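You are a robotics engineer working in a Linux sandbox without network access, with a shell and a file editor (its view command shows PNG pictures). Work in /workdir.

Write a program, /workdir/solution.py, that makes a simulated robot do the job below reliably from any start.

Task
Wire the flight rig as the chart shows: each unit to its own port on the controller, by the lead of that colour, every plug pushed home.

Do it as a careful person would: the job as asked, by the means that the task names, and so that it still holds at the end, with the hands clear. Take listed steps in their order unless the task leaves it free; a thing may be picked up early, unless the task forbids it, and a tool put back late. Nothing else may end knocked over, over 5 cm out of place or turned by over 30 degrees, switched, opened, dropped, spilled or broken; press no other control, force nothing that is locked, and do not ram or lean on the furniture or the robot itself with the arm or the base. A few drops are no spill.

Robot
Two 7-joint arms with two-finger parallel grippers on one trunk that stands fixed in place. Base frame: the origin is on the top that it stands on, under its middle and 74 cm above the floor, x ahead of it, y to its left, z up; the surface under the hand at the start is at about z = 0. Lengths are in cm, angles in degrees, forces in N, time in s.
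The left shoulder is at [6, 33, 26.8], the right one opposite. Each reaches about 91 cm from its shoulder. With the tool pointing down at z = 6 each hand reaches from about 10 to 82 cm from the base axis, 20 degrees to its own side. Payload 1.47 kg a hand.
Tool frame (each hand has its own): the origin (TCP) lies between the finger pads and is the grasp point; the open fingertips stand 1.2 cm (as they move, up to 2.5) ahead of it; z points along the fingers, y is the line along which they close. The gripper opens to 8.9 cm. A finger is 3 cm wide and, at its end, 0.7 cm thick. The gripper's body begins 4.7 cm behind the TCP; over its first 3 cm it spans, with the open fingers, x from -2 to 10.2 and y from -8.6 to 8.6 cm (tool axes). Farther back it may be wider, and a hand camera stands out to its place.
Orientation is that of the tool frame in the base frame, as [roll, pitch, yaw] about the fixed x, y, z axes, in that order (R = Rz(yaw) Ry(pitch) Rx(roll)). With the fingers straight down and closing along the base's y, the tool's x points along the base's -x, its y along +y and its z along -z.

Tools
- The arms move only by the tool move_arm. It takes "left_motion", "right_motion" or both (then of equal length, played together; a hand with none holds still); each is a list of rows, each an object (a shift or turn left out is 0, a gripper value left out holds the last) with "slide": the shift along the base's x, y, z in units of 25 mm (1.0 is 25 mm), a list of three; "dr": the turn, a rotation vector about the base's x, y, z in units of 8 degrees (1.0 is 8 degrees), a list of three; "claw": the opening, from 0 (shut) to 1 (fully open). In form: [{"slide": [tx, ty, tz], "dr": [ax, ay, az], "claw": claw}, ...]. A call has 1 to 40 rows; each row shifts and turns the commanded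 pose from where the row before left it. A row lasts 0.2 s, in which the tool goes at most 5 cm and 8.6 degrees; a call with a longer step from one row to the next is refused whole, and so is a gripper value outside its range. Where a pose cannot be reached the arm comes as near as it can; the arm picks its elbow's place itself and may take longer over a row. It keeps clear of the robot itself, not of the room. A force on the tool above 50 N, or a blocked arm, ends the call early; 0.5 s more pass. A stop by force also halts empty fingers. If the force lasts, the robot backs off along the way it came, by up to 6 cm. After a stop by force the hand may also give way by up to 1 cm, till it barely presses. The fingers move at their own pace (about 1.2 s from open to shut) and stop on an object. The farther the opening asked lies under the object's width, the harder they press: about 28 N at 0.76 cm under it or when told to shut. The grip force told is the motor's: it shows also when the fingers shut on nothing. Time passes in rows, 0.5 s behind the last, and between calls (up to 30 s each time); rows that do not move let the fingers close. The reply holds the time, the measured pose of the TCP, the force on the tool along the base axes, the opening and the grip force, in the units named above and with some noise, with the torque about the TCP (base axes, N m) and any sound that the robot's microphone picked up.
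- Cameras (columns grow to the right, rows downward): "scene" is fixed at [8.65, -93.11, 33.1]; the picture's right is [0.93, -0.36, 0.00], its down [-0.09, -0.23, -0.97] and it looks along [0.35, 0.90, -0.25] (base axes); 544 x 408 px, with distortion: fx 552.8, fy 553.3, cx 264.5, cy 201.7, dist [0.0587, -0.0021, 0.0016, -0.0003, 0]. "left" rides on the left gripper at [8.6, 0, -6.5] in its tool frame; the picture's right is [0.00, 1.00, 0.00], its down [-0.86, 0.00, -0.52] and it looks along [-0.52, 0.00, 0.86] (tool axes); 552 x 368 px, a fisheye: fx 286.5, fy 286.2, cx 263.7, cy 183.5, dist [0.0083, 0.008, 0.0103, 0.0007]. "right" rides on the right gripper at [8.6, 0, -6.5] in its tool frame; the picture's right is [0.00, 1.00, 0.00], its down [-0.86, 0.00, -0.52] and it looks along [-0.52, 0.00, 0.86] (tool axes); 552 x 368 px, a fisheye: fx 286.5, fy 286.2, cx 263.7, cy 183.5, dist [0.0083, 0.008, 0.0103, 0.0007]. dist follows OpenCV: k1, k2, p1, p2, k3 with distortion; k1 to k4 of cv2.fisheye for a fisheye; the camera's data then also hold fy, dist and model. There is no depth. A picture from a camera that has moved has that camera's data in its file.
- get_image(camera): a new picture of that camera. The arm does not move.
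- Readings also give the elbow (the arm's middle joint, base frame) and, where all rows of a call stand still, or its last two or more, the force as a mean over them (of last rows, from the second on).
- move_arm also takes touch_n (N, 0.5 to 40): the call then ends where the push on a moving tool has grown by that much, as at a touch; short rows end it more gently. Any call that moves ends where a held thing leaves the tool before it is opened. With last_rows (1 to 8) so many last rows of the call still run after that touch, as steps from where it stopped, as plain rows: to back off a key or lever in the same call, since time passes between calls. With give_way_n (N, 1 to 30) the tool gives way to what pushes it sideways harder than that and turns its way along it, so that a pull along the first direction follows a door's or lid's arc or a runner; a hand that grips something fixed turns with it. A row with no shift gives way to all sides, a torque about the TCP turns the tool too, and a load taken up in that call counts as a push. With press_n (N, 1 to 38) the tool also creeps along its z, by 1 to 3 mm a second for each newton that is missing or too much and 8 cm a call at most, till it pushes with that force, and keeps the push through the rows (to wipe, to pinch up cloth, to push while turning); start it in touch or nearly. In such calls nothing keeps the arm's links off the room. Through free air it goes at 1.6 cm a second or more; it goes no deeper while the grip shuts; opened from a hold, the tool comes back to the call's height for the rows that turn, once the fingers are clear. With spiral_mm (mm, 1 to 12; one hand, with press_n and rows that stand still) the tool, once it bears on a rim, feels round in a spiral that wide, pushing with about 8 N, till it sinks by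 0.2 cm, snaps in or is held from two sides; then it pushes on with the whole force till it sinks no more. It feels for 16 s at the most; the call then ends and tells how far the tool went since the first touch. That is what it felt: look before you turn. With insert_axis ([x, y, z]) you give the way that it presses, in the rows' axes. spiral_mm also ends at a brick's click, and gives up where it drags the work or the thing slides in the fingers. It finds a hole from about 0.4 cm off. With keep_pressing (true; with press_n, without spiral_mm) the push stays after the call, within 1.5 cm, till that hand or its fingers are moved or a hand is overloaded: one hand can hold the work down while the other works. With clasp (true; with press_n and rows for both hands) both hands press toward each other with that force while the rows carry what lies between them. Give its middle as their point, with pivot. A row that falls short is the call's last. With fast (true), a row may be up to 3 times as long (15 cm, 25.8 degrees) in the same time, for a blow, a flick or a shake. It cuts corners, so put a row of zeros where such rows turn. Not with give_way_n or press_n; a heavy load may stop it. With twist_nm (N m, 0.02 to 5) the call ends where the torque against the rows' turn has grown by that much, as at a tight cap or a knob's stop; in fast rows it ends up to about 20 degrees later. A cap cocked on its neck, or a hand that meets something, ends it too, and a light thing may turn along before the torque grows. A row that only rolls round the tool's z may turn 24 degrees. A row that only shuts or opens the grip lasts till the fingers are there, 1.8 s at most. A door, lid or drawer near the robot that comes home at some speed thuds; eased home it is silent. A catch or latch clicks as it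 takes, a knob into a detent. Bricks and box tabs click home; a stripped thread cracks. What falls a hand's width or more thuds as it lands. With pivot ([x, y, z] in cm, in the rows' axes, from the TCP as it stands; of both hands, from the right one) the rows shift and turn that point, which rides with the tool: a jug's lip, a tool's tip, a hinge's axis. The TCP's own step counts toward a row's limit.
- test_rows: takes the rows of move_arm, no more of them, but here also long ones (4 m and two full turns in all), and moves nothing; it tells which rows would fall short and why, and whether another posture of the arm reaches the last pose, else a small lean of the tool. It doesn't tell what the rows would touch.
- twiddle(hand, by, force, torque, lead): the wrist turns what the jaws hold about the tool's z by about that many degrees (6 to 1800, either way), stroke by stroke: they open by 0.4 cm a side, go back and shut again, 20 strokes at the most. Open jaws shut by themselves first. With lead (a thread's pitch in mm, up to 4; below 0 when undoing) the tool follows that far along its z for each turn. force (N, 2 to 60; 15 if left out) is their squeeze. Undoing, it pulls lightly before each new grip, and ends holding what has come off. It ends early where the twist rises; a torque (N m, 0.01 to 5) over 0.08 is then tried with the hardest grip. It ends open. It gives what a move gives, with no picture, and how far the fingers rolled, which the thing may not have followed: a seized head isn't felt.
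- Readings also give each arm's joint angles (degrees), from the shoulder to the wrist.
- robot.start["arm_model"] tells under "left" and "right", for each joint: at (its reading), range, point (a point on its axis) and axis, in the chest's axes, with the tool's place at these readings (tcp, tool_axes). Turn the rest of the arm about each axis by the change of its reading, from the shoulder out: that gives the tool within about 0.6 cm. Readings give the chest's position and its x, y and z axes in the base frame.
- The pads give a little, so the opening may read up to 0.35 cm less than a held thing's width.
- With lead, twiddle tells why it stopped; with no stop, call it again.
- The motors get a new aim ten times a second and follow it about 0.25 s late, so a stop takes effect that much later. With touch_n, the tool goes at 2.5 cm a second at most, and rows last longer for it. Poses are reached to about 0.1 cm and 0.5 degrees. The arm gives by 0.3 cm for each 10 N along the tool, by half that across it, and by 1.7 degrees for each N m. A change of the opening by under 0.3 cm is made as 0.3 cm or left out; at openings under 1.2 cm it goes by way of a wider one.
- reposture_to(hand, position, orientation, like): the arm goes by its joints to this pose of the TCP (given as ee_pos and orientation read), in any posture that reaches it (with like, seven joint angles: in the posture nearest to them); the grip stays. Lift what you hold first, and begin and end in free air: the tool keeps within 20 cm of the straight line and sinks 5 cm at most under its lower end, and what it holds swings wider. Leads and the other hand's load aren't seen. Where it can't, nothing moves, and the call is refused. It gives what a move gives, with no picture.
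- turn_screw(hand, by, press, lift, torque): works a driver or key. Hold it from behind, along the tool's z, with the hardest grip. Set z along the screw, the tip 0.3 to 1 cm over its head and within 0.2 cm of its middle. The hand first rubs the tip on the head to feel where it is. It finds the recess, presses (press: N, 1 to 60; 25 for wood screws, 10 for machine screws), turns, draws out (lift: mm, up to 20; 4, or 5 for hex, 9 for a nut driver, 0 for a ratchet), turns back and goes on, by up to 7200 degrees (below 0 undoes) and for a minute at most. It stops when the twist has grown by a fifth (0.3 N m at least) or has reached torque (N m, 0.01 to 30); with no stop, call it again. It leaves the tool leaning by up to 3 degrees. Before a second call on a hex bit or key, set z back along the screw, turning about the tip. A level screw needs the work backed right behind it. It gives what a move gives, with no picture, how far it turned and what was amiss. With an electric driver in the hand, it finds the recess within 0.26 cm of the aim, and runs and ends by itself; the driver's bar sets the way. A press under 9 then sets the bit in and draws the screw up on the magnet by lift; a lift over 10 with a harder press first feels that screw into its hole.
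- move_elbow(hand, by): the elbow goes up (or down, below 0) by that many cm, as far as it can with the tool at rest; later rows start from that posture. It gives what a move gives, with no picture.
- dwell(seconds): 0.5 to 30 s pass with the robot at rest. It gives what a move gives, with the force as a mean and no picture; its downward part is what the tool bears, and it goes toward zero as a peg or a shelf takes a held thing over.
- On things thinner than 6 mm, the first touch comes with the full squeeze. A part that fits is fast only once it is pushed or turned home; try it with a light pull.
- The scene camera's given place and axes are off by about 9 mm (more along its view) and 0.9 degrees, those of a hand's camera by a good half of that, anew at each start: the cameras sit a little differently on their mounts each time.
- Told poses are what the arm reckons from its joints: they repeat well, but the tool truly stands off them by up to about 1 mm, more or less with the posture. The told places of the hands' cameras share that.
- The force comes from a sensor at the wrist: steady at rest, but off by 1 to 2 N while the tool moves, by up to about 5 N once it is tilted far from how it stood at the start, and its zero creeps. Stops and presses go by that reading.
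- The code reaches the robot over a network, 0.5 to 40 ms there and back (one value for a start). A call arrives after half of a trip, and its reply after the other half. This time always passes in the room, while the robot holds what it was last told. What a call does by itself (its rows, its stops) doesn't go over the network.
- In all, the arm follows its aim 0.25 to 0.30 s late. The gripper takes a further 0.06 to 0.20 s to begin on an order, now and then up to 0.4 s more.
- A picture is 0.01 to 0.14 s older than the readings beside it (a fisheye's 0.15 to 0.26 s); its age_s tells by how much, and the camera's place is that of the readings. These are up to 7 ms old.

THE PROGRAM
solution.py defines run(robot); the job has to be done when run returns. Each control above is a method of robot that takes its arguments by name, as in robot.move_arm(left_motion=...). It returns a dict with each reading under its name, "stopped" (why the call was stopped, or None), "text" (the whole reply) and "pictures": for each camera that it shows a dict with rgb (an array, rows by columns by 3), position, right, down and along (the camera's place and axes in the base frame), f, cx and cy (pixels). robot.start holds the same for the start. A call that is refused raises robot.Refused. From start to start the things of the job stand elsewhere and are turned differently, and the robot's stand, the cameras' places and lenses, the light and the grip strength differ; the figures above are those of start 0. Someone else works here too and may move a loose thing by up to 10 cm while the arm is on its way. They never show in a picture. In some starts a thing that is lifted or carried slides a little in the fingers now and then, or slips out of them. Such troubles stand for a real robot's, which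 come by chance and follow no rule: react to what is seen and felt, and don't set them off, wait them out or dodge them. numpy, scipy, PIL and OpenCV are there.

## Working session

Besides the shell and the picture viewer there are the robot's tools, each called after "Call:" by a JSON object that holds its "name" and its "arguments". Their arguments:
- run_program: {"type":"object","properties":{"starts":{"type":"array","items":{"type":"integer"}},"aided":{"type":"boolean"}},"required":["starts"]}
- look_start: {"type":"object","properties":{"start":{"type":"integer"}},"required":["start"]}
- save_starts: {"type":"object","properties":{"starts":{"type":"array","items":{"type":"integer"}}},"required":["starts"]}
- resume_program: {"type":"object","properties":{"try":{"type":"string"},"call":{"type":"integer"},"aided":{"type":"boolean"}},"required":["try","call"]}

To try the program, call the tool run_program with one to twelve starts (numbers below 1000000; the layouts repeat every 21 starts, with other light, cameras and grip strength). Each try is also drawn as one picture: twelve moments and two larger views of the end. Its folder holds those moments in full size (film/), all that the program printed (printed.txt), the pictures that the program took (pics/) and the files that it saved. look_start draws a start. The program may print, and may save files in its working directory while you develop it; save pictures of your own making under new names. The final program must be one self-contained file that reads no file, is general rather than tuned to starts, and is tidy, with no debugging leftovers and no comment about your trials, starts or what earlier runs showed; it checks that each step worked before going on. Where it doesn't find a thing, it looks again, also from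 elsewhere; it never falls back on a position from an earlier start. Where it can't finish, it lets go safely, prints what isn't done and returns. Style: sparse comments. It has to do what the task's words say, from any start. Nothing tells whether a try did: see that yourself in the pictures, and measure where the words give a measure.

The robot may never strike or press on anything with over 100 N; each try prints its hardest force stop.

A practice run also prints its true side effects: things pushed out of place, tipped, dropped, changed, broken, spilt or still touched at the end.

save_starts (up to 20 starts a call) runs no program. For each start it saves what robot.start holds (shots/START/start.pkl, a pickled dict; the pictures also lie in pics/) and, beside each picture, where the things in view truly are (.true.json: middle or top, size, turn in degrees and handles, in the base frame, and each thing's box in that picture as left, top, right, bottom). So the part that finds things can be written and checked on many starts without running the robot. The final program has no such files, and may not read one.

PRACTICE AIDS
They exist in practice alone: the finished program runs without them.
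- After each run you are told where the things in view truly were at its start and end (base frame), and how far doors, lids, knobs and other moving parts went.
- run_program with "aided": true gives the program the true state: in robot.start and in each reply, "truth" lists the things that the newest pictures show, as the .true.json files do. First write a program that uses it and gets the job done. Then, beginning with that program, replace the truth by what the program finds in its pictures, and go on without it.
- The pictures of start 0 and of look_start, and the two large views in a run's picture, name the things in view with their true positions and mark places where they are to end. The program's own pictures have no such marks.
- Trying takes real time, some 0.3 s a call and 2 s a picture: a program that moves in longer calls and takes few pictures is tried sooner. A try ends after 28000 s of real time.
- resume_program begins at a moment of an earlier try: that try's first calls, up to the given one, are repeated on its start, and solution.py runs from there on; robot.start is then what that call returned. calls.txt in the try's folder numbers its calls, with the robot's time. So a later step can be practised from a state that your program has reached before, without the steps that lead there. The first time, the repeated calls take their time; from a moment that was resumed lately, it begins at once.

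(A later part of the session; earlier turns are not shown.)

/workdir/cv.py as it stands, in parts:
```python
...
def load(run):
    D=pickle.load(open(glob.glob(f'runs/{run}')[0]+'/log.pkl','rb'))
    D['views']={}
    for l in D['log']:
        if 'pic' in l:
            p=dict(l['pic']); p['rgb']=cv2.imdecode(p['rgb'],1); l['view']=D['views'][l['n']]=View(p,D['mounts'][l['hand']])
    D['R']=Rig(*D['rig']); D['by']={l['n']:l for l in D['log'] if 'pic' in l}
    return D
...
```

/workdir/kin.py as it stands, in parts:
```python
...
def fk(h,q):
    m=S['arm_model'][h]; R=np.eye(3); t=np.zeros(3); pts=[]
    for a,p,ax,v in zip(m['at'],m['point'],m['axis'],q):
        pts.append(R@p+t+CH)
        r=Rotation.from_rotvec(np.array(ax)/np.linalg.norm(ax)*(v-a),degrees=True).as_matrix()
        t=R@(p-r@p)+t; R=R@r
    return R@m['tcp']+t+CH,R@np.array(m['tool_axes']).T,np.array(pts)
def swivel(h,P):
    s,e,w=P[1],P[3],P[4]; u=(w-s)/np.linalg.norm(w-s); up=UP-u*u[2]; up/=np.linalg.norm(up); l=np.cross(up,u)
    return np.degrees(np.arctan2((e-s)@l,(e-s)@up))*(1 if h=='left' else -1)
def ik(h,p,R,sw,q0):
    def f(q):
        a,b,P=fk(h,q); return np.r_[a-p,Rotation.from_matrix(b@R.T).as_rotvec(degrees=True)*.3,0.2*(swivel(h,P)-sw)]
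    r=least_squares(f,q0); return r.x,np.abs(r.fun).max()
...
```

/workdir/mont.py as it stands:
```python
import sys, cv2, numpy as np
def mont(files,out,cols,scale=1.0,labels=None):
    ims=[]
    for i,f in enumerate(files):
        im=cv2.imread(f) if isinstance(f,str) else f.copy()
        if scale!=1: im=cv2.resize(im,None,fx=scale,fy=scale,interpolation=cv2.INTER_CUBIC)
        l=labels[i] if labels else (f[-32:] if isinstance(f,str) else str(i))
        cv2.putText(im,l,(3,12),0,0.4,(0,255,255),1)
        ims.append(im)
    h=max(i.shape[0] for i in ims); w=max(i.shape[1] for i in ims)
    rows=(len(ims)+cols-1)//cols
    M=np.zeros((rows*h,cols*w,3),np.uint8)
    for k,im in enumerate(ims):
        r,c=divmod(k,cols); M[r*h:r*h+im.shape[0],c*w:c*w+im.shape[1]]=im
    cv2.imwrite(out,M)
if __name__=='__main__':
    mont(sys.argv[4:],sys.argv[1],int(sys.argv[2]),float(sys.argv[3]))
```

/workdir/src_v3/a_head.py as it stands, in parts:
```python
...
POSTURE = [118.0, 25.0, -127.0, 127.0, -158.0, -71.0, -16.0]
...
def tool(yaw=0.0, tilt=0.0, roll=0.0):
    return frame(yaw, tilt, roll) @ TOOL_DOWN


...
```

```bash
cd /workdir; cat src/e_cords.py src/e_order.py; cat harness.py exp_drop.py dev.py tv.sh
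```

```text
def locate_cords(views, rig, plugs, centre, reach, step=0.2):
    """For each colour, points along the cords near centre, from where the views agree; the plugs are left out."""
    heights = np.arange(-0.6, 7.1, step)
    ground = grid(level(centre, 0), np.array([0, 1.0, 0]), np.array([1.0, 0, 0]), reach, reach, step)
    points = (ground + heights[:, None, None, None] * UP).astype(np.float32)
    total, count, empty = 0.0, 0, False
    for view in views:
        layers = [cv2.GaussianBlur(share, (0, 0), 1.2) for share in view.cover.values()]
        unknown = (rig.hides(view) | view.fingers).astype(np.float32)
        for plug in plugs:
            outline = [cv2.convexHull(np.rint(view.project(plug.parts()[0])).astype(np.int32))]
            body = cv2.dilate(cv2.fillPoly(np.zeros_like(unknown), outline, 1), np.ones((5, 5), np.uint8)) > 0
            own = layers[list(HUES).index(plug.colour)]
            unknown[body & (sum(layers) - own < 0.2)] = 1
            own[body] = 0
        sampled, seen = view.sample(np.dstack(layers + [unknown]), points.reshape(-1, ground.shape[1], 3))
        seen &= sampled[..., -1] < 0.5
        cover = sampled[..., :-1] * seen[..., None]
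        total, count = total + cover, count + (cover > 0.3)
        empty = empty | (seen & (cover.sum(axis=-1) < 0.3))
    scores = (total * (count >= 2) * ~empty[..., None]).reshape(*points.shape[:3], -1)
    cords = {}
    for colour, score in zip(HUES, np.moveaxis(scores, -1, 0).copy()):
        likely = score > 1.1
        score[likely] *= best_along_rays(views, points[likely], score[likely] - 0.06 * points[likely][:, 2])
        best = score.max(axis=0)
        labels, _ = ndimage.label(cv2.dilate((best > 1.1).astype(np.uint8), np.ones((3, 3), np.uint8)))
        kept = (best > 1.1) & (np.bincount(labels.ravel(), (best > 1.1).ravel())[labels] >= 16)
        weight = np.maximum(score - 0.85 * best, 0)[:, kept]
        cords[colour] = ground[kept] + np.maximum(heights @ weight / weight.sum(axis=0), CORD_RADIUS)[:, None] * UP
    return cords


def best_along_rays(views, points, merit):
    """Which points best explain their pixel in at least two views; the others are chance crossings of rays."""
    wins = np.zeros(len(points), int)
    for view in views:
        pixels = np.rint(view.project(points)).astype(int)
        shown = view.shows(pixels)
        where = tuple(pixels[shown].T[::-1])
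        best = np.zeros(view.rgb.shape[:2])
        np.maximum.at(best, where, merit[shown])
        wins[shown] += merit[shown] > best[where] - 0.15
    return wins >= 2


def follow_cord(plug, points, length, step=0.5):
    """The course of a plug's own cord, from the strain relief on."""
    course, way = [plug.at - (BODY + RELIEF) * plug.ahead], -heading(plug.yaw)
    while len(course) * step < length:
        offsets = points - course[-1]
        distance = np.linalg.norm(offsets[:, :2], axis=1)
        onward = (offsets @ way > 0.8 * distance * np.linalg.norm(way)) & (np.abs(offsets[:, 2]) < 0.3 + distance)
        for reach in (0.9, 1.6, 2.4, 3.2):
            near = onward & (distance > reach - 0.5) & (distance < reach)
            if near.sum() >= 2:
                break
        else:
            break
        shift = offsets[near].mean(axis=0)
        way = 0.5 * way + 0.5 * heading(bearing(shift))
        course.append(course[-1] + shift * step / np.linalg.norm(shift[:2]))
    return np.array(course)


# A plug, the course of its cord, points on other cords (which give way) and on solids (which don't).
Scene = namedtuple("Scene", "plug course cords solids")


class Grip(namedtuple("Grip", "at yaw opening")):
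    """A pose of the hand with its fingers straight down: the TCP's place, the heading and the opening."""

    @property
    def tips(self):
        return self.at[2] - FINGERTIPS

    def shifted(self, shift):
        return self._replace(at=self.at + shift)

    def following(self, old, new):
        """The same pose on a plug that is now seen elsewhere."""
        turn = new.yaw - old.yaw
        return Grip(new.at + frame(turn) @ (self.at - old.at), self.yaw + turn, self.opening)

    def clearance(self, points):
        """The least gap between the hand, with the space that its fingers close over, and any of the points."""
        x, y, z = ((points - self.at) @ frame(self.yaw)).T
        rise = z + CORD_RADIUS + FINGERTIPS
        half_width = self.opening / 2 + np.interp(rise, [1.5, 1.9, 4.0, 4.6, 6.0, 7.2], [0.8, 1.6, 1.7, 2.2, 3.7, 4.2])
        front = np.interp(rise, [1.5, 1.9, 6.0, 7.2, 10.0], [1.2, 1.5, 1.5, 2.0, 4.5])
        back = np.where(rise > 6.6, 10.5, front)
        gap = np.maximum(np.maximum(x - front, -x - back), np.abs(y) - half_width)
        return gap[rise > 0].min(initial=9.0)

    def footroom(self, cords):
        """The same for the fingertips alone; cords on the table don't count where the tips stay above them."""
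        if self.tips > 2 * CORD_RADIUS:
            cords = cords[cords[:, 2] > max(self.tips - 0.4, 0.7)]
        x, y, _ = ((cords - self.at) @ frame(self.yaw)).T
        return np.maximum(np.abs(x) - 1.2, np.abs(y) - self.opening / 2 - 0.7).min(initial=9.0)


def body_grip(plug, back=GRIP_BACK, lift=0.12, slack=1.0):
    """A grasp of a plug's body, with the fingertips this far above its underside."""
    at = plug.at - back * plug.ahead + (FINGERTIPS + lift - plug.kind.height / 2) * UP
    return Grip(at, plug.yaw, plug.kind.width + slack)


def entries(grip, top, slides=()):
    """Poses (with their costs) to come down at and to push cords aside from, on the way to a grip.

    The shut fingers come in sideways at the height top, or the open ones slide in astride the plug.
    """
    ahead, left, _ = frame(grip.yaw).T
    yield 0.0, grip
    for offset in np.arange(-2.5, 2.6, 0.5):
        yield 0.5 + 0.2 * abs(offset), Grip(level(grip.at, top + FINGERTIPS) + offset * left, grip.yaw, 0.0)
    for sense in slides:
        for distance in np.arange(1.0, 3.1, 0.5):
            yield 0.5 + 0.2 * distance, grip.shifted(sense * distance * ahead)


def best_entry(grip, top, cords, solids, slides=(), least_room=0.1):
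    """The safest way to a grip and its cost; None where every way lacks room."""
    ways = []
    for cost, entry in entries(grip, top, slides):
        room = entry.footroom(cords)
        if not entry.opening:
            room = min(room, grip.footroom(cords[cords[:, 2] < top + 0.1]))
        if room > least_room:
            clearance = min(pose.clearance(solids) for pose in (grip, entry))
            if clearance > 0.1:
                ways.append((cost - 2 * min(room, clearance, 0.5), entry))
    return min(ways, key=lambda way: way[0], default=None)


def plan_grasp(scene):
    """The entry and the grip for a hold that is firm enough to push the plug home, or None."""
    plug = scene.plug
    top = plug.middle[2] + plug.kind.height / 2 + 0.15 + BODY / 2 * abs(plug.ahead[2])
    astray = scene.course[np.abs((scene.course - plug.at) @ frame(plug.yaw)[:, 1]) > 0.6]
    cords = np.concatenate([scene.cords, astray])
    # A cord low before or behind the body would catch on it and take it along.
    x, y, z = ((scene.cords - plug.middle) @ plug.axes).T
    low = (np.abs(y) < plug.kind.width / 2) & (z < plug.kind.height / 2 + 0.4)
    slides = [sense for sense in (1, -1) if not (low & (sense * x > BODY / 2) & (sense * x < 5.5)).any()]
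    ways = []
    for cost, back in ((0, 0), (0.1, 0.4), (0.2, -0.2), (0.35, 0.8)):
        for more, lift in ((0, 0.12), (0.5 if plug.kind.round else 0.3, 0.43)):
            for extra, slack in ((0, 1.0), (0.15, 0.65)):
                grip = body_grip(plug, GRIP_BACK + back, lift, slack)
                way = best_entry(grip, top, cords, scene.solids, slides)
                if way:
                    ways.append((cost + more + extra + way[0], way[1], grip))
    return min(ways, key=lambda way: way[0])[1:] if ways else None


def withdrawal(scene, entry, grip):
    """How far a grasped plug has to be drawn back so as not to lift a cord with its front."""
    plug = scene.plug
    if (entry.at - grip.at) @ plug.ahead > 0.9:
        return 0.0
    x, y, z = ((scene.cords - plug.at) @ plug.axes).T
    over = (x > (grip.at - plug.at) @ plug.ahead - 1.2) & (x < plug.kind.tip + 0.4)
    over &= (np.abs(y) < plug.kind.width / 2 + 0.3) & (z > 0.1)
    return plug.kind.tip + 1.0 - x[over].min() if over.sum() > 2 else 0.0


def holds_on_lead(scene):
    """Grips for a tug, from the plug's body back along its cord: how far back, the grip and the top of what it takes."""
    plug, course = scene.plug, scene.course
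    for back in (GRIP_BACK, 2.7, 3.4):
        yield 0.0, body_grip(plug, back, 0.12, 0.7), plug.middle[2] + 0.9
    for n in range(3, len(course) - 1):
        near = course[n - 2:n + 3]
        at = level(course[n], FINGERTIPS + max(near[:, 2].min() - 1.2, 0.07))
        yield 0.5 * n, Grip(at, bearing(near[0] - near[-1]), 1.3), near[:, 2].max() + 0.45


def plan_tug(scene, anchors, least):
    """For a plug that can't be grasped as it lies: an entry, a grip further back, and the shift that frees it.

    The cord has to stay slack toward the anchors, where its other end is fast.
    """
    plug, plans = scene.plug.flat(), []
    for back, grip, top in holds_on_lead(scene):
        way = best_entry(grip, top, scene.cords, scene.solids, least_room=-0.6)
        if way is None:
            continue
        taut = heading(bearing(grip.at - plug.at))
        for angle in range(-60, 61, 15):
            pull, swept = -heading(grip.yaw + angle), 0.0
            for distance in np.arange(1.0, least + 7.5):
                passing = Grip(grip.at + distance * pull + 0.5 * UP, grip.yaw, 0.4)
                swept += np.clip(-3 * passing.footroom(scene.cords), 0, 1)
                strained = any(np.linalg.norm(passing.at - anchor) > CORD_LENGTH - back - 3 for anchor in anchors)
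                if strained or swept > 3.5 or passing.at[0] < NEAREST - 3 or passing.clearance(scene.solids) < 0.1:
                    break
                shift = distance * (pull + min(back / 6, 1) * ((pull @ taut) * taut - pull))
                end = body_grip(plug, lift=0.43).shifted(shift)
                cost = (way[0] + 0.05 * back + 0.6 * swept + 0.08 * distance + 0.01 * abs(angle)
                        + 0.7 * max(least - np.linalg.norm(shift), 0) + 0.5 * max(NEAREST - passing.at[0], 0)
                        - min(end.footroom(scene.cords), 1.5) - 2 * min(end.clearance(scene.solids), 0.8))
                plans.append((cost, way[1], grip, distance * pull))
    if not plans:
        raise Setback("no room to take hold of the %s lead" % plug.colour)
    return min(plans, key=lambda plan: plan[0])[1:]


def plan_spot(scene, rig, hazard, wanted):
    """A clear place to lay a plug down, at about the wanted shift; hazard rates a plug that lies there."""
    plug = scene.plug.flat()

    def cost(shift):
        spot = plug.carried(shift, np.eye(3))
        grip = body_grip(spot)
        return (2 * hazard(spot) - min(grip.footroom(scene.cords), 1.0) - 2 * min(grip.clearance(scene.solids), 1.0)
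                + 0.1 * np.linalg.norm(shift - wanted) + max(NEAREST + 3 - grip.at[0], 0) + max(rig.local(spot.at)[0] + 5, 0))

    shifts = [np.array([x, y, 0]) for x in np.arange(-12, 9.1, 1.5) for y in np.arange(-9, 9.1, 1.5)]
    return plug.carried(min(shifts, key=cost), np.eye(3))


# A loose plug, the number of its socket, the plug as it will sit there, and the lead's other plug if that is loose.
Move = namedtuple("Move", "plug index goal mate")


@lru_cache(maxsize=256)
def hanging_cord(first, second):
    """The likely course of a cord between two plugs."""
    start, end = (plug.at - (BODY + RELIEF) * plug.ahead for plug in (first, second))
    t = np.linspace(0, 1, 60)[:, None]
    for handle in np.arange(2.0, 30.0):
        course = ((1 - t) ** 3 * start + 3 * (1 - t) ** 2 * t * (start - handle * first.ahead)
                  + 3 * (1 - t) * t ** 2 * (end - handle * second.ahead) + t ** 3 * end)
        run = np.cumsum(np.linalg.norm(np.diff(course[:, :2], axis=0, prepend=course[:1, :2]), axis=1))
        if run[-1] > CORD_LENGTH:
            break
    borne = np.cos(np.pi / 2 * np.minimum([run, run[-1] - run], 14) / 14) ** 2
    course[:, 2] = [start[2], end[2]] @ borne
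    return course


@lru_cache(maxsize=4096)
def hindrance(plug, lead):
    """How much a lead, given by its plugs, is likely to hinder a grasp; 1 stands for a cord that lies on the plug."""
    seated = [end for end in lead if end.at[2] > SOCKET_HEIGHT - 1]
    if any(body_grip(plug).clearance(end.stub()) < 0.4 for end in seated):
        return 3.0
    if len(lead) < 2 or lead[0].colour == plug.colour:
        return 0.0
    cord = hanging_cord(*lead)
    x, y, _ = ((cord - plug.middle) @ frame(plug.yaw)).T
    near = np.clip(1.25 - np.hypot(np.maximum(np.abs(x) - 0.8, 0), y) / 2.8, 0, 1)
    return (near * np.interp(cord[:, 2], [1.8, 2.6], [1, 0.35])).max() * (1.0 if seated else 0.3)


def crosses(plug, goal, mate, margin=0.0):
    """Whether a plug would pass its mate, which puts a loop into the cord."""
    return mate is not None and np.sign(plug.at[1] - mate.at[1]) * (goal.at[1] - mate.at[1]) < margin


class Outlook:
    """The moves that are left, and how they will get in each other's way."""

    def __init__(self, moves, seated):
        self.moves, self.seated = moves, seated

    def trouble(self, plug, done):
        ends = self.seated + [move.goal if n in done else move.plug for n, move in enumerate(self.moves)]
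        return sum(hindrance(plug, tuple(end for end in ends if end.colour == colour)) for colour in HUES)

    def order(self, reluctance):
        """The least troublesome order of the moves; reluctance is what each costs more as the first."""
        @lru_cache(maxsize=None)
        def rest(done):
            gone, options = [self.moves[n].plug for n in done], []
            for n, move in enumerate(self.moves):
                if n not in done:
                    cost, order = rest(done | {n})
                    cost += self.trouble(move.plug, done) + (0.0 if done else reluctance[n])
                    if move.mate is not None and move.mate not in gone:
                        cost += 2.0 * crosses(move.plug, move.goal, move.mate)
                        cost += 0.04 * [self.moves[m].plug for m in order].index(move.mate)
                    elif move.mate is None:
                        cost += 0.04 * len(done)
                    options.append((cost, (n, *order)))
            return min(options, default=(0.0, ()))

        return rest(frozenset())[1]

    def endangered(self, order):
        """The later moves whose plugs the first one would bury."""
        return [n for turn, n in enumerate(order) if turn and self.trouble(self.moves[n].plug, ()) + 0.6
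                < min(self.trouble(self.moves[n].plug, order[:1]), self.trouble(self.moves[n].plug, order[:turn]))]

    def hazard(self, order, n):
        """Rates other places for the plug of a move."""
        move, turn = self.moves[n], order.index(n)
        return lambda spot: (self.trouble(spot, order[:turn]) + 0.5 * self.trouble(spot, order[:1] if turn else ())
                             + crosses(move.plug, spot, move.mate, 5.0))


# ---- development harness ----
import pickle, time, traceback
np.set_printoptions(precision=2, suppress=True, linewidth=200)
LOG = []
STATE = {"truth": None, "calls": 0, "pics": 0, "clock": 0}
_out = []
def fmt(a):
    if isinstance(a, (float, np.floating)): return "%.2f" % a
    if isinstance(a, np.ndarray) and a.ndim == 0: return "%.2f" % a
    if isinstance(a, Grip): return "Grip(%s %.0f %.1f)" % (a.at, a.yaw, a.opening)
    return str(a)
def trace(tag, *a, plug=None, cloud=None):
    line = "[c%d p%d] %s %s" % (STATE["calls"], STATE["pics"], tag, " ".join(fmt(x) for x in a))
    if plug is not None and STATE["truth"]:
        c = plug.at + plug.ahead * (plug.kind.tip - (3.7 + plug.kind.tip) / 2)
        T = [t for t in STATE["truth"] if t["name"] == plug.colour + " plug"]
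        if T:
            t = min(T, key=lambda t: np.linalg.norm(t["centre"] - c))
            line += " || err %s yaw %.0f tilt %s" % (c - t["centre"], wrap(plug.yaw - t["yaw"] - 90), t["tilt"])
    if cloud is not None:
        LOG.append({"cloud": ((cloud[0].colour, cloud[0].at, cloud[0].axes), cloud[1], cloud[2].astype(np.float16)), "solids": cloud[3].astype(np.float16), "pics": STATE["pics"]}); return
    _out.append(line)
    open("trace.txt", "a").write(line + "\n")
class Spy:
    def __init__(s, robot): s._r = robot; s.start = robot.start; s.Refused = robot.Refused
    def __getattr__(s, name):
        f = getattr(s._r, name)
        def g(**k):
            STATE["calls"] += 1
            r = f(**k)
            if name == "get_image":
                STATE["pics"] += 1; STATE["truth"] = r.get("truth")
                pic = dict(r["pictures"][k["camera"]]); pic["rgb"] = cv2.imencode(".png", pic["rgb"])[1]
                LOG.append({"n": STATE["pics"], "call": STATE["calls"], "hand": k["camera"], "pic": pic, "truth": r.get("truth"),
                            "read": {x: y for x, y in STATE.get("last", {}).items() if x.startswith(k["camera"])}})
            else:
                STATE["last"] = r
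                odd = [l[:260] for l in r["text"].split("\n") if (l.split(":")[0] not in r or l.startswith("heard")) and not l.startswith("heard: snap") and "touch" not in l[:0]]
                if r.get("stopped"): trace("STOP", r["stopped"][:90], *[(np.array(r[h + "_ee_pos"]), r[h + "_contact_force"]) for h in ("left", "right") if h + "_motion" in k])
                if odd and not r.get("stopped") or "heard: pop" in r["text"]: trace("NOTE", odd)
            return r
        return g
_run = run
_Job = Job
class Job(_Job):
    def __init__(s, *a): super().__init__(*a); STATE["job"] = s
def run(robot):
    t0 = time.time()
    try: _run(Spy(robot))
    except Exception: traceback.print_exc(); trace("CRASH", traceback.format_exc())
    j = STATE["job"]
    pickle.dump({"log": LOG, "rig": j.rig and (j.rig.middle, j.rig.yaw, j.rig.offsets), "mounts": {h.name: h.mount for h in j.hands}}, open("log.pkl", "wb"))
    print(" | ".join(l.split("] ", 1)[1][8:60] for l in _out if "setback" in l[:24] or "CRASH" in l)[:330])
    print("asides %d, pops %d, tugs %d, slides %d," % (sum("] aside" in l for l in _out), sum("heard: pop" in l for l in _out), sum(" tug Grip" in l for l in _out), sum(" slid " in l for l in _out)), end=" ")
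    print("home %d, setbacks %d, calls %d, pics %d, cpu %.0f, wall %.0f" % (len(j.home), sum(j.setbacks.values()), STATE["calls"], STATE["pics"], time.process_time(), time.time() - t0))

_insert = Job.insert
def insert(self, hand, held, index):
    rng = STATE.setdefault("rng", np.random.default_rng(int(abs(self.rig.middle[0] * 1e5 + self.rig.middle[1] * 1e6))))
    if STATE.get("drops", 0) < 3 and rng.random() < 0.12 + 0.04 * len(self.home):
        STATE["drops"] = STATE.get("drops", 0) + 1
        at, axes = self.aim(held, index, held.kind.tip + 1.2)
        f = rng.uniform(0.3, 1.5)
        try:
            if f > 1: self.carry(hand, at, axes)
            else:
                hand.go(level(hand.at, CARRY_HEIGHT), speed=2.5, within=1.0, touch_n=6)
                hand.go(hand.at + f * (level(at, CARRY_HEIGHT) - hand.at), Rotation.from_rotvec(f * hand.turn_to(axes), degrees=True).as_matrix() @ hand.axes, speed=2.5, within=1.0, touch_n=6)
        except Setback: pass
        hand.set_fingers(hand.read("width") + 0.5)
        hand.reach(hand.at + 2 * UP); hand.set_fingers(0)
        trace("DROP", SOCKETS[index].name, f, hand.at)
        raise Setback("TESTDROP")
    _insert(self, hand, held, index)
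Job.insert = insert

_push = Job.push
def push(self, hand, held, index):
    if not STATE.get("half") and STATE["rng"].random() < 0.15:
        STATE["half"] = 1
        hand.reach(self.aim(held, index, 0.5)[0], speed=1.0, touch_n=6); trace("setback", "TESTHALF", self.gap(hand, held, index))
        return True
    return _push(self, hand, held, index)
Job.push = push
import glob,pickle,time,sys
for f in sorted(glob.glob('/workdir/src/*.py')): exec(compile(open(f).read(),f,'exec'))
from mont import mont
np.set_printoptions(precision=2,suppress=True,linewidth=200)
def calib(L,verbose=False):
    mounts={'left':np.zeros(6),'right':np.zeros(6)}
    for l in L: l['view']=View(l['pic'],mounts[l['hand']])
    rig=find_rig([l['view'] for l in L if l['tag']=='coarse'])
    if rig is None: return None,None,None,None
    if verbose: print('coarse',rig.middle,rig.yaw)
    V=[(l['hand'],l['view']) for l in L if l['tag'] in('coarse','cal')]
    for reach in (1.3,0.4):
        S=sight_sockets(rig,V,reach)
        rig,m=adjust(rig,mounts,S)
    return rig,mounts,S,m
#!/bin/bash
# tv.sh run pattern-from lines
grep -v "\] push\|\] hover\|\] held\|\] cloud" runs/$1/trace.txt | sed 's/|| err.*tilt/tilt/; s/Grip//g; s/  */ /g' | cut -c1-${2:-150}
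```

```bash
cd /workdir; ls runs | tail -30; d=runs/021_start76; ls $d; head -12 $d/trace.txt; head -20 $d/calls.txt | cut -c1-260; cat $d/printed.txt | head -20; python3 - <<'E'
import pickle,numpy as np,json
np.set_printoptions(precision=1,suppress=True,linewidth=200)
import glob,os
for s in sorted(int(os.path.basename(x)) for x in glob.glob('shots/*')):
    S=pickle.load(open(f'shots/{s}/start.pkl','rb'))
    print(s,np.array(S['left_ee_pos']),np.round(S['left_joint angles']).astype(int),np.array(S['left_elbow']).round(), '|',np.array(S['right_ee_pos']),np.round(S['right_joint angles']).astype(int))
E
```

```text
016_start46
016_start47
016_start49
016_start52
016_start53
016_start54
016_start55
016_start57
016_start59
017_start42
018_start60
018_start63
018_start64
018_start65
018_start66
018_start68
018_start69
018_start71
019_start66
020_start66
021_start67
021_start70
021_start72
021_start73
021_start74
021_start75
021_start76
021_start77
021_start78
021_start79
calls.txt
film
film.png
log.pkl
pics
printed.txt
solution.py
trace.txt
[c2 p0] STOP stopped (left hand): the arm was blocked (forearm on something outside); the commanded pos
[c3 p0] STOP stopped (left hand): the arm was blocked (forearm on something outside); the commanded pos
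[c4 p0] STOP stopped (left hand): the arm was blocked; the commanded pose is now the measured one
[c7 p0] STOP stopped in row 2 (left hand): the arm was blocked (forearm on something outside); the comm (array([46.91, 23.74, 29.49]), [-0.2, 0.1, 0.1])
[c9 p1] STOP stopped in row 2 (left hand): the arm was blocked (forearm on something outside); the comm (array([46.52, 24.19, 29.06]), [0.1, 0.0, 0.2])
[c63 p18] rig [44.   -8.7   4.48] 0.12 [ 25.32  15.3    7.6    3.8   -0.    -3.8   -7.6  -14.69 -23.19 -31.69] 0.34 94
[c67 p19] chart ['red', 'yellow', 'blue', 'green', 'orange']
[c77 p23] order ['aileron', 'airspeed', 'AIL', 'AIR', 'receiver', 'RADIO', 'POWER', 'battery', 'ELEV', 'elevator'] [0.   0.   0.28 0.   0.   0.   0.   0.   0.   0.  ]
[c88 p27] survey green [ 39.09 -34.12   0.59] 26.49 1.86 1.31 0.87 || err [ 0.07  0.07 -0.1 ] yaw 0 tilt 90
[c88 p27] plan aileron Grip([ 38.62 -34.34   2.66] 26 2.6) Grip([ 38.62 -34.34   2.66] 26 2.6) 0.00 
[c92 p28] hover [-0.02  0.03  0.  ] -0.32 0.92 || err [ 0.03  0.1  -0.05] yaw -0 tilt 90
[c96 p28] grip 1.61 28.50 [0.06 0.01 0.01]
1 4.2 s move_arm
2 6.5 s reposture_to
3 7.5 s reposture_to
4 8.6 s reposture_to
5 11.7 s move_arm
6 20.3 s reposture_to
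7 22.6 s move_arm
8 22.6 s get_image
9 25.2 s move_arm
10 28.3 s reposture_to
11 30.8 s move_arm
12 30.9 s get_image
13 34.0 s move_arm
14 35.4 s move_arm
15 35.4 s get_image
16 36.6 s move_arm
17 38.9 s move_arm
18 39.0 s get_image
19 41.1 s move_arm
20 41.1 s get_image
Not wired: RADIO
TESTDROP | the fingers missed the yellow lead | the fingers missed the yellow lead | the yellow plug is out of reach | the yellow plug is out of reach | the yellow lead is out of reach | the yellow plug is out of reach | the yellow plug is out of reach | the yellow lead is out of reach | the yellow plug is out of reach | the yel
asides 0, pops 0, tugs 15, slides 3, home 9, setbacks 48, calls 2173, pics 377, cpu 139, wall 2352
0 [43.8 14.9 29.1] [  40  -12  -13  119   -3   73 -152] [ 6. 35. 57.] | [ 40.2 -22.8  32.8] [  77  -37  -44  122  -25   86 -139]
1 [36.6 13.7 38.3] [  60  -24  -21  113   -8   89 -140] [ 4. 40. 56.] | [ 39.7 -23.8  29.6] [  76  -40  -45  128  -27   83 -138]
2 [37.5 11.4 34.8] [  51  -19  -13  116   -4   83 -141] [ 4. 38. 56.] | [ 43.4 -16.   27.8] [  83  -22  -51  122  -18   73 -140]
3 [42.3 18.7 28.8] [  39  -18  -15  124   -5   73 -154] [ 4. 37. 56.] | [ 36.  -15.5  33.3] [  60  -28  -23  124  -11   82 -139]
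4 [38.3  8.3 32.1] [  37  -14    0  117    0   78 -143] [ 4. 34. 57.] | [ 35.  -30.3  36. ] [  74  -54  -38  125  -30  101 -137]
5 [38.2 26.1 33.2] [  50  -34  -28  126  -15   85 -152] [-0. 44. 54.] | [46.2 -2.9 37.7] [  25    6   13   86   -1   89 -142]
6 [44.5 12.8 28. ] [  48   -9  -19  117   -3   71 -150] [ 7. 34. 56.] | [ 42.1 -19.2  30.5] [  82  -30  -49  122  -23   80 -138]
7 [42.3 18.8 31. ] [  39  -18  -15  121   -5   76 -154] [ 4. 37. 56.] | [ 39.9 -23.5  32.8] [  76  -38  -43  123  -25   87 -139]
8 [36.  15.5 33.8] [  53  -27  -18  123   -8   83 -142] [ 2. 41. 55.] | [ 36.1 -15.2  34.3] [  59  -27  -22  122  -10   84 -139]
9 [37.1 12.5 34.7] [  61  -22  -22  118   -8   83 -138] [ 4. 40. 56.] | [ 35.1 -17.3  34.1] [  62  -32  -25  125  -13   85 -138]
10 [36.1 15.2 38.2] [  61  -26  -22  115  -10   90 -139] [ 4. 42. 55.] | [ 35.  -17.3  36.8] [  63  -32  -24  120  -13   89 -138]
11 [36.6 13.9 34. ] [  61  -25  -23  121  -10   83 -138] [ 4. 41. 55.] | [ 35.8 -15.9  33.2] [  60  -29  -23  125  -11   83 -139]
12 [34.7 18.2 36.2] [  61  -33  -24  122  -13   89 -139] [ 2. 45. 54.] | [ 36.7 -13.7  30.8] [  54  -24  -18  126   -8   77 -141]
13 [46.2  3.4 25.6] [  25    5   12  107   -1   69 -143] [12. 29. 56.] | [ 38.1 -32.7  28.7] [  63  -49  -44  134  -32   86 -147]
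14 [37.7 10.6 37. ] [  49  -17  -12  111   -4   86 -142] [ 4. 37. 56.] | [ 41.  -21.3  27.8] [  79  -34  -48  128  -26   78 -138]
15 [35.8 16.  31.6] [  62  -30  -25  128  -12   80 -138] [ 3. 43. 55.] | [ 35.4 -16.9  36.2] [  64  -31  -25  120  -13   88 -138]
16 [37.5 11.2 34.8] [  50  -19  -13  116   -4   83 -141] [ 4. 37. 56.] | [ 43.5 -16.   30.3] [  83  -22  -50  118  -17   77 -141]
17 [46.3 -0.6 32.8] [  31    9   10   90   -2   81 -139] [14. 27. 55.] | [ 34.7 -37.3  36.8] [-54 -43  28 125  19  95 149]
18 [43.3 16.4 28.7] [  40  -14  -14  121   -4   72 -153] [ 5. 35. 56.] | [ 41.8 -19.9  28.2] [  80  -31  -49  126  -24   77 -139]
19 [37.3 11.9 33.8] [  53  -20  -15  118   -5   81 -141] [ 4. 38. 56.] | [ 34.4 -18.7  37.3] [  63  -34  -25  120  -14   91 -138]
20 [36.8 13.5 32.3] [  61  -25  -23  123  -10   80 -138] [ 4. 41. 55.] | [ 34.4 -18.7  37.7] [  63  -34  -25  120  -14   92 -138]
21 [37.6 10.8 32. ] [  50  -19  -13  120   -4   78 -141] [ 4. 37. 56.] | [ 40.2 -22.9  31.3] [  77  -38  -45  125  -26   84 -138]
22 [37.6 11.  33.4] [  50  -19  -13  118   -4   80 -141] [ 4. 37. 56.] | [ 35.6 -16.3  36.2] [  64  -30  -25  120  -12   88 -138]
23 [42.8 17.7 29.4] [  39  -16  -15  122   -4   74 -154] [ 4. 36. 56.] | [ 35.9 -15.8  36.6] [  65  -29  -25  118  -12   88 -138]
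24 [37.6 11.1 29.6] [  50  -19  -14  124   -5   74 -141] [ 4. 37. 56.] | [ 36.2 -15.   36.5] [  57  -26  -20  118   -9   87 -140]
25 [38.4  7.2 34.2] [  47  -13   -7  111   -2   81 -140] [ 6. 34. 57.] | [ 36.6 -28.3  32.5] [  70  -49  -40  129  -29   92 -139]
26 [46.7 40.  30.5] [-75 -25  54 117  20  79 152] [ 8. 23. 55.] | [46.2 -3.5 34.8] [  26    4   11   92   -1   84 -143]
27 [36.5 14.1 31.5] [  61  -26  -24  125  -10   79 -138] [ 4. 42. 55.] | [ 33.8 -19.7  37.1] [  63  -37  -25  122  -15   92 -138]
28 [36.5 14.3 35.5] [  61  -26  -23  119  -10   85 -139] [ 4. 41. 55.] | [ 35.2 -17.2  34. ] [  62  -32  -25  125  -13   85 -138]
29 [42.8 17.5 28.2] [  39  -16  -15  124   -4   72 -154] [ 4. 36. 56.] | [ 42.1 -19.3  30.4] [  82  -30  -49  122  -23   80 -138]
30 [36.3 14.8 37.1] [  61  -26  -22  116  -10   88 -139] [ 4. 41. 55.] | [ 34.5 -18.6  36. ] [  63  -35  -25  123  -14   89 -138]
31 [37.  12.8 34.4] [  61  -23  -22  119   -9   83 -139] [ 4. 40. 56.] | [ 39.9 -23.5  32.1] [  76  -39  -44  124  -26   86 -139]
32 [36.7 13.7 30.5] [  57  -24  -20  126   -8   77 -140] [ 3. 40. 56.] | [ 36.2 -15.   38.2] [  64  -26  -24  114  -10   90 -138]
33 [42.4 25.4 34.5] [  74  -34  -46  117  -23   88 -146] [ 6. 47. 53.] | [ 37.5 -11.4  33.4] [  54  -20  -16  119   -6   80 -140]
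34 [31.8  3.5 38.6] [  40  -16    7  107    2   88 -133] [ 3. 34. 56.] | [ 45.1 -44.8  27.9] [-68 -20  45 122  14  72 151]
35 [37.1 12.6 30.2] [  61  -23  -23  125   -9   76 -138] [ 4. 40. 56.] | [ 40.1 -23.1  30.8] [  77  -38  -45  126  -26   84 -138]
36 [43.3 16.6 28.2] [  39  -14  -14  122   -4   72 -153] [ 5. 35. 57.] | [ 34.1 -19.4  38.2] [  64  -35  -25  120  -14   93 -138]
37 [37.9 10.  34.1] [  49  -17  -11  115   -3   81 -141] [ 4. 36. 56.] | [ 42.5 -25.2  32.4] [  89  -45  -53  119  -34   92 -135]
38 [39.   3.2 29.6] [  32   -7   10  113    1   74 -139] [ 7. 31. 57.] | [ 39.6 -31.7  28.9] [  63  -44  -45  131  -29   84 -149]
39 [35.7 16.1 37.2] [  61  -29  -23  118  -11   89 -139] [ 3. 42. 55.] | [ 40.4 -22.5  28.4] [  77  -37  -47  129  -27   80 -138]
55 [46.2 -2.7 29.4] [  35   12    8   92   -2   77 -138] [15. 26. 54.] | [ 42.2 -33.8  29.9] [  62  -38  -48  126  -28   83 -155]
76 [39.1 -1.9 37.5] [  42    1    5   91    0   88 -133] [10. 29. 56.] | [ 42.3 -48.1  28. ] [-67 -21  38 125  14  73 145]
97 [31.9  2.9 38.6] [  41  -15    7  106    2   88 -132] [ 4. 34. 56.] | [ 36.6 -43.4  31.4] [-52 -35  25 131  14  82 147]
118 [46.2  2.4 31.4] [  24    5   14   97   -1   78 -142] [13. 29. 56.] | [ 41.2 -47.1  31.4] [-65 -25  35 122  14  79 145]
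```

View /workdir/runs/021_start76/film.png

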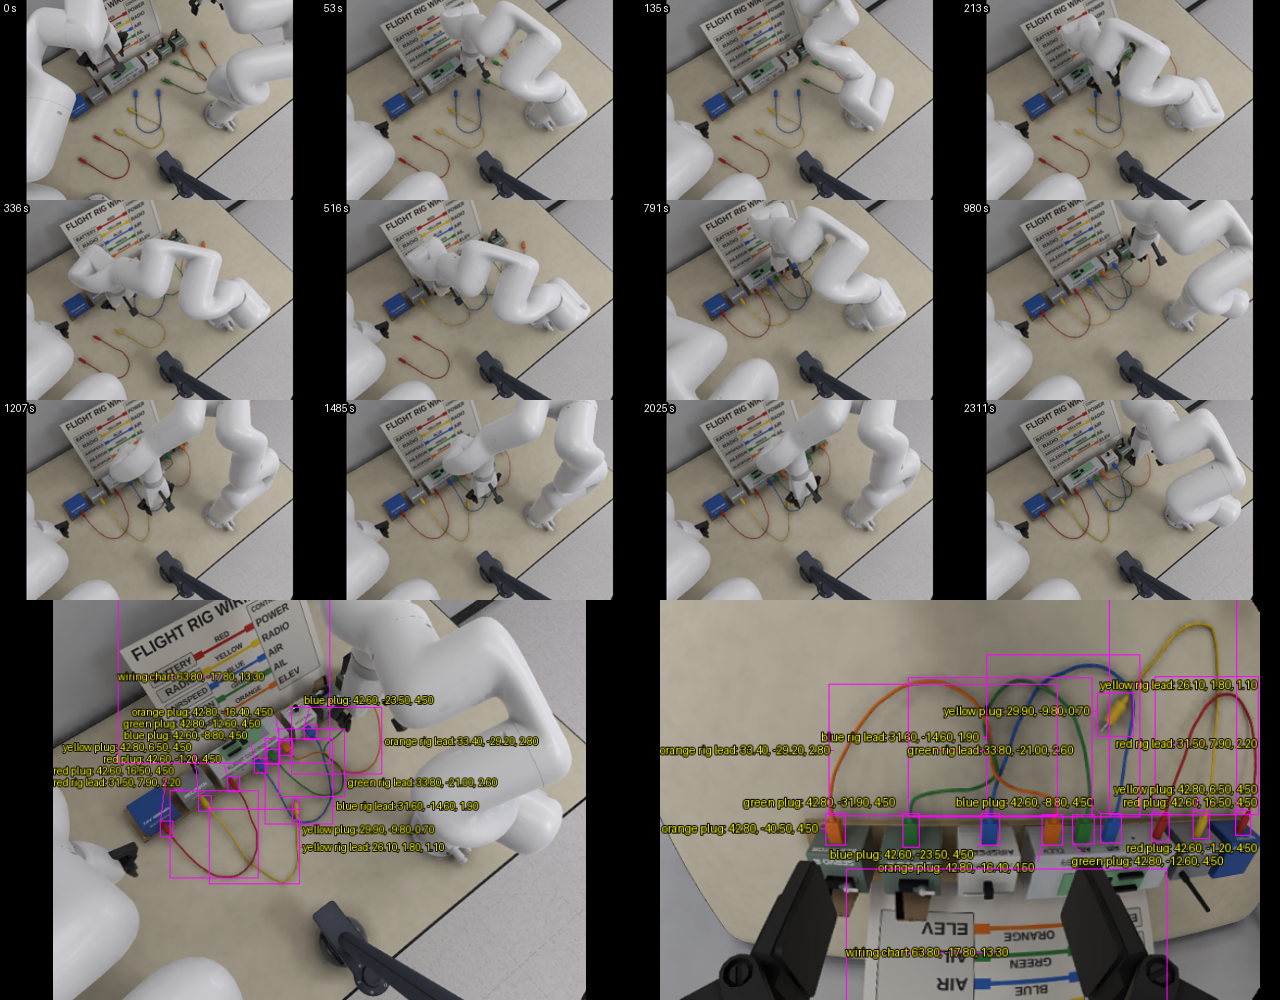

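```bash
cd /workdir; ls runs/021_start76/film; cat shots/76/pics/*scene.true.json | python3 -c "
import json,sys
T=json.load(sys.stdin)
T=T if isinstance(T,list) else T.get('things',T)
for t in T:
    if 'plug' not in t['name'] : print(t)
" | cut -c1-250 | head -30; grep -l "forearm\|upper arm\|something outside" runs/*/trace.txt
```

```text
00_0s.png
01_53s.png
02_135s.png
03_213s.png
04_336s.png
05_516s.png
06_791s.png
07_980s.png
08_1207s.png
09_1485s.png
10_2025s.png
11_2311s.png
{'name': 'red rig lead', 'centre': [17.9, 17.9, 0.2], 'corners': [[14.0, 12.2, 0.2], [28.9, 16.7, 0.7], [24.5, 26.8, 0.7], [10.8, 18.5, 0.2]], 'top_z': 0.7, 'box': [122, 285, 211, 365]}
{'name': 'yellow rig lead', 'centre': [18.8, -1.8, 0.3], 'corners': [[15.4, -7.9, 0.2], [29.9, -2.9, 0.8], [25.2, 7.3, 0.7], [12.1, 0.0, 0.2]], 'top_z': 0.8, 'box': [198, 230, 282, 303]}
{'name': 'blue rig lead', 'centre': [24.9, -6.4, 0.3], 'corners': [[29.7, -16.2, 0.6], [36.1, -7.2, 0.6], [23.0, 0.1, 0.2], [17.8, -7.1, 0.6]], 'top_z': 0.6, 'box': [222, 198, 275, 272]}
{'name': 'green rig lead', 'centre': [26.1, -34.5, 0.3], 'corners': [[22.5, -40.4, 0.2], [37.1, -35.1, 0.7], [32.2, -25.3, 0.7], [18.8, -34.7, 0.2]], 'top_z': 0.7, 'box': [294, 132, 368, 191]}
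{'name': 'orange rig lead', 'centre': [28.2, -44.4, 0.3], 'corners': [[36.4, -51.8, 0.7], [38.8, -41.1, 0.7], [22.9, -39.7, 0.6], [21.3, -46.4, 0.3]], 'top_z': 0.7, 'box': [327, 98, 388, 165]}
{'name': 'wiring chart', 'centre': [63.8, -17.8, 13.3], 'size': [42.0, 19.3, 26.5], 'yaw': -92.0, 'tilt': 0, 'foot_top_z': [0.0, 26.5], 'box': [97, -9, 282, 166]}
runs/021_start76/trace.txt
```

```bash
cd /workdir; python3 - <<'E'
import cv2,numpy as np,json
from mont import mont
ims=[]
for s in (76,13,34,55,97,118):
    import glob
    f=glob.glob(f'shots/{s}/pics/*scene.png')[0]
    j=json.load(open(f[:-4]+'.json')); print(s,j.get('position'),j.get('along'))
    ims.append(cv2.imread(f))
cv2.imwrite('v/a.png',np.vstack([np.hstack([cv2.resize(i,(544,408)) for i in ims[:3]]),np.hstack([cv2.resize(i,(544,408)) for i in ims[3:]])]))
E
```

```text
76 [0.48, 8.62, 103.1] [0.2792, -0.2153, -0.9358]
13 [0.27, 6.65, 103.51] [0.3026, -0.1497, -0.9413]
34 [6.78, -95.91, 45.73] [0.3359, 0.8599, -0.3844]
55 [2.27, -93.24, 49.89] [0.3859, 0.8193, -0.4241]
97 [-14.92, -3.19, 137.08] [0.3477, -0.0174, -0.9374]
118 [1.69, -83.63, 68.2] [0.3726, 0.6858, -0.6252]
```

View /workdir/v/a.png

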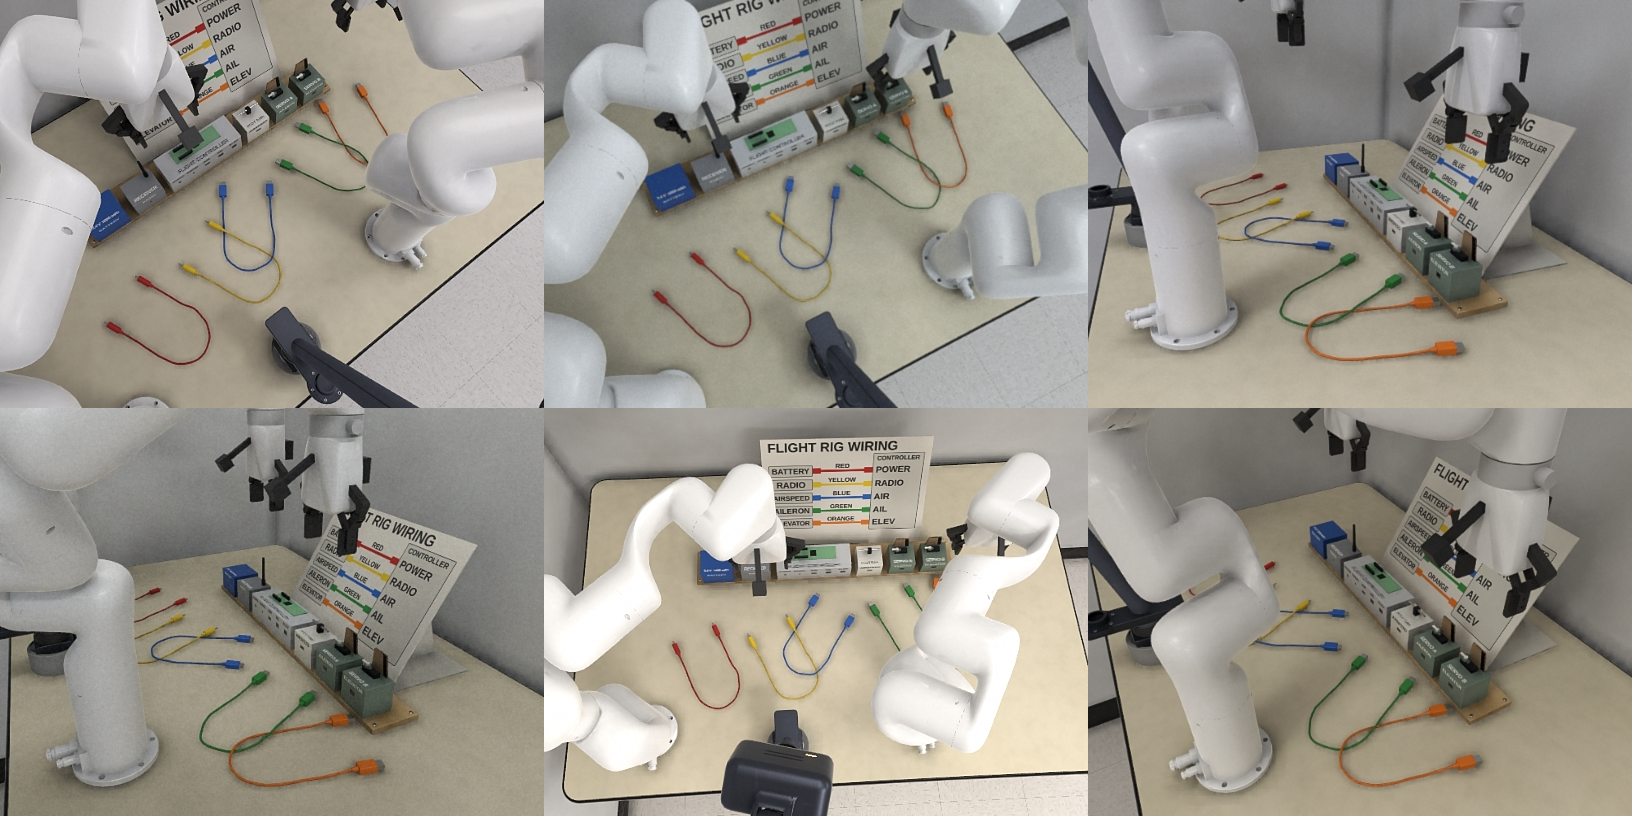

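```bash
cd /workdir; cat > t18.py <<'E'
from kin import *
L=pickle.load(open('runs/021_start76/log.pkl','rb'))['log']
for l in L[:3]:
    print({k:v for k,v in l['read'].items() if 'joint' in k or 'elbow' in k or 'pos' in k})
def path(h,q0,q1):
    out=[]
    for t in np.linspace(0,1,11):
        q=np.array(q0)*(1-t)+t*np.array(q1); a,b,P=fk(h,q); out.append((t,a,P[3],P[4],P[5]))
    return out
for h,sg in (('left',1),('right',-1)):
  qP,e=ik(h,np.array([31,28*sg,25.]),tool(),swivel(h,fk(h,POSTURE)[2]),POSTURE); print(h,'target',qP.round(),e,swivel(h,fk(h,POSTURE)[2]),fk(h,qP)[2][3])
  for sw in (-30,-15,0,15,30,45):
    q,e=ik(h,np.array([31,28*sg,25.]),tool(),sw,[45,-35,-25,130,-15,85,-150])
    p=path(h,q,qP)
    print(sw,q.round(),round(e,2),'elbow',p[0][2].round(),'max elbow y',max(sg*x[2][1] for x in p).round(),'wrist',max(sg*x[3][1] for x in p).round(),'tcp mid',p[5][1].round())
E
python3 t18.py
```

```text
{'left_ee_pos': [46.91, 23.74, 29.49], 'left_joint angles': [42.4, -44.7, -41.1, 159.7, -62.3, 10.7, -107.8], 'left_elbow': [-4.8, 47.58, 50.4], "left joints allow a turn about the tool's z of": [80.0, -360.0]}
{'right_ee_pos': [32.02, -14.01, 17.01], 'right_joint angles': [134.3, 48.8, -116.9, 141.6, -130.2, -50.9, -12.6], 'right_elbow': [-5.0, -15.12, 47.9], "right joints allow a turn about the tool's z of": [70.0, -210.0]}
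{'right_ee_pos': [38.66, -33.64, 10.96], 'right_joint angles': [129.6, 14.4, -145.6, 152.0, -135.9, -20.7, -54.3], 'right_elbow': [6.3, -28.71, 56.3], "right joints allow a turn about the tool's z of": [260.0, -160.0]}
left target [ 122.   26. -129.  128. -159.  -70.  -17.] 1.6161286896248248e-12 -24.293218091212637 [ 4.32 22.64 54.65]
-30 [ -21.  -50.   24.  150.   19.   79. -189.] 0.0 elbow [-12.  24.  49.] max elbow y 39.0 wrist 36.0 tcp mid [58. 28. 26.]
-15 [  -5.  -47.   13.  150.   10.   76. -179.] 0.0 elbow [-12.  30.  51.] max elbow y 40.0 wrist 34.0 tcp mid [58. 26. 23.]
0 [  11.  -45.    0.  150.    0.   75. -169.] 0.0 elbow [-11.  36.  51.] max elbow y 41.0 wrist 33.0 tcp mid [57. 23. 22.]
15 [  28.  -47.  -13.  150.  -10.   76. -159.] 0.0 elbow [-9. 42. 51.] max elbow y 44.0 wrist 32.0 tcp mid [56. 22. 21.]
30 [  43.  -50.  -24.  150.  -19.   79. -149.] 0.0 elbow [-7. 48. 49.] max elbow y 48.0 wrist 32.0 tcp mid [56. 20. 20.]
45 [  57.  -56.  -33.  149.  -27.   84. -139.] 0.0 elbow [-3. 53. 47.] max elbow y 53.0 wrist 33.0 tcp mid [55. 18. 20.]
right target [ 122.   26. -129.  128. -159.  -70.  -17.] 1.4635026395530652e-12 -24.299922710085394 [  4.35 -22.63  54.64]
-30 [ -21.  -50.   24.  150.   19.   79. -189.] 0.0 elbow [-12. -24.  49.] max elbow y 39.0 wrist 36.0 tcp mid [ 58. -28.  26.]
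-15 [  -5.  -47.   13.  150.   10.   76. -179.] 0.0 elbow [-12. -30.  51.] max elbow y 40.0 wrist 34.0 tcp mid [ 58. -26.  23.]
0 [  11.  -45.   -0.  150.   -0.   75. -169.] 0.0 elbow [-11. -36.  51.] max elbow y 41.0 wrist 33.0 tcp mid [ 57. -23.  22.]
15 [  28.  -47.  -13.  150.  -10.   76. -159.] 0.0 elbow [ -9. -42.  51.] max elbow y 44.0 wrist 32.0 tcp mid [ 56. -22.  21.]
30 [  43.  -50.  -24.  150.  -19.   79. -149.] 0.0 elbow [ -7. -48.  49.] max elbow y 48.0 wrist 32.0 tcp mid [ 56. -20.  20.]
45 [  57.  -56.  -33.  149.  -27.   84. -139.] 0.0 elbow [ -3. -53.  47.] max elbow y 53.0 wrist 33.0 tcp mid [ 55. -18.  20.]
```

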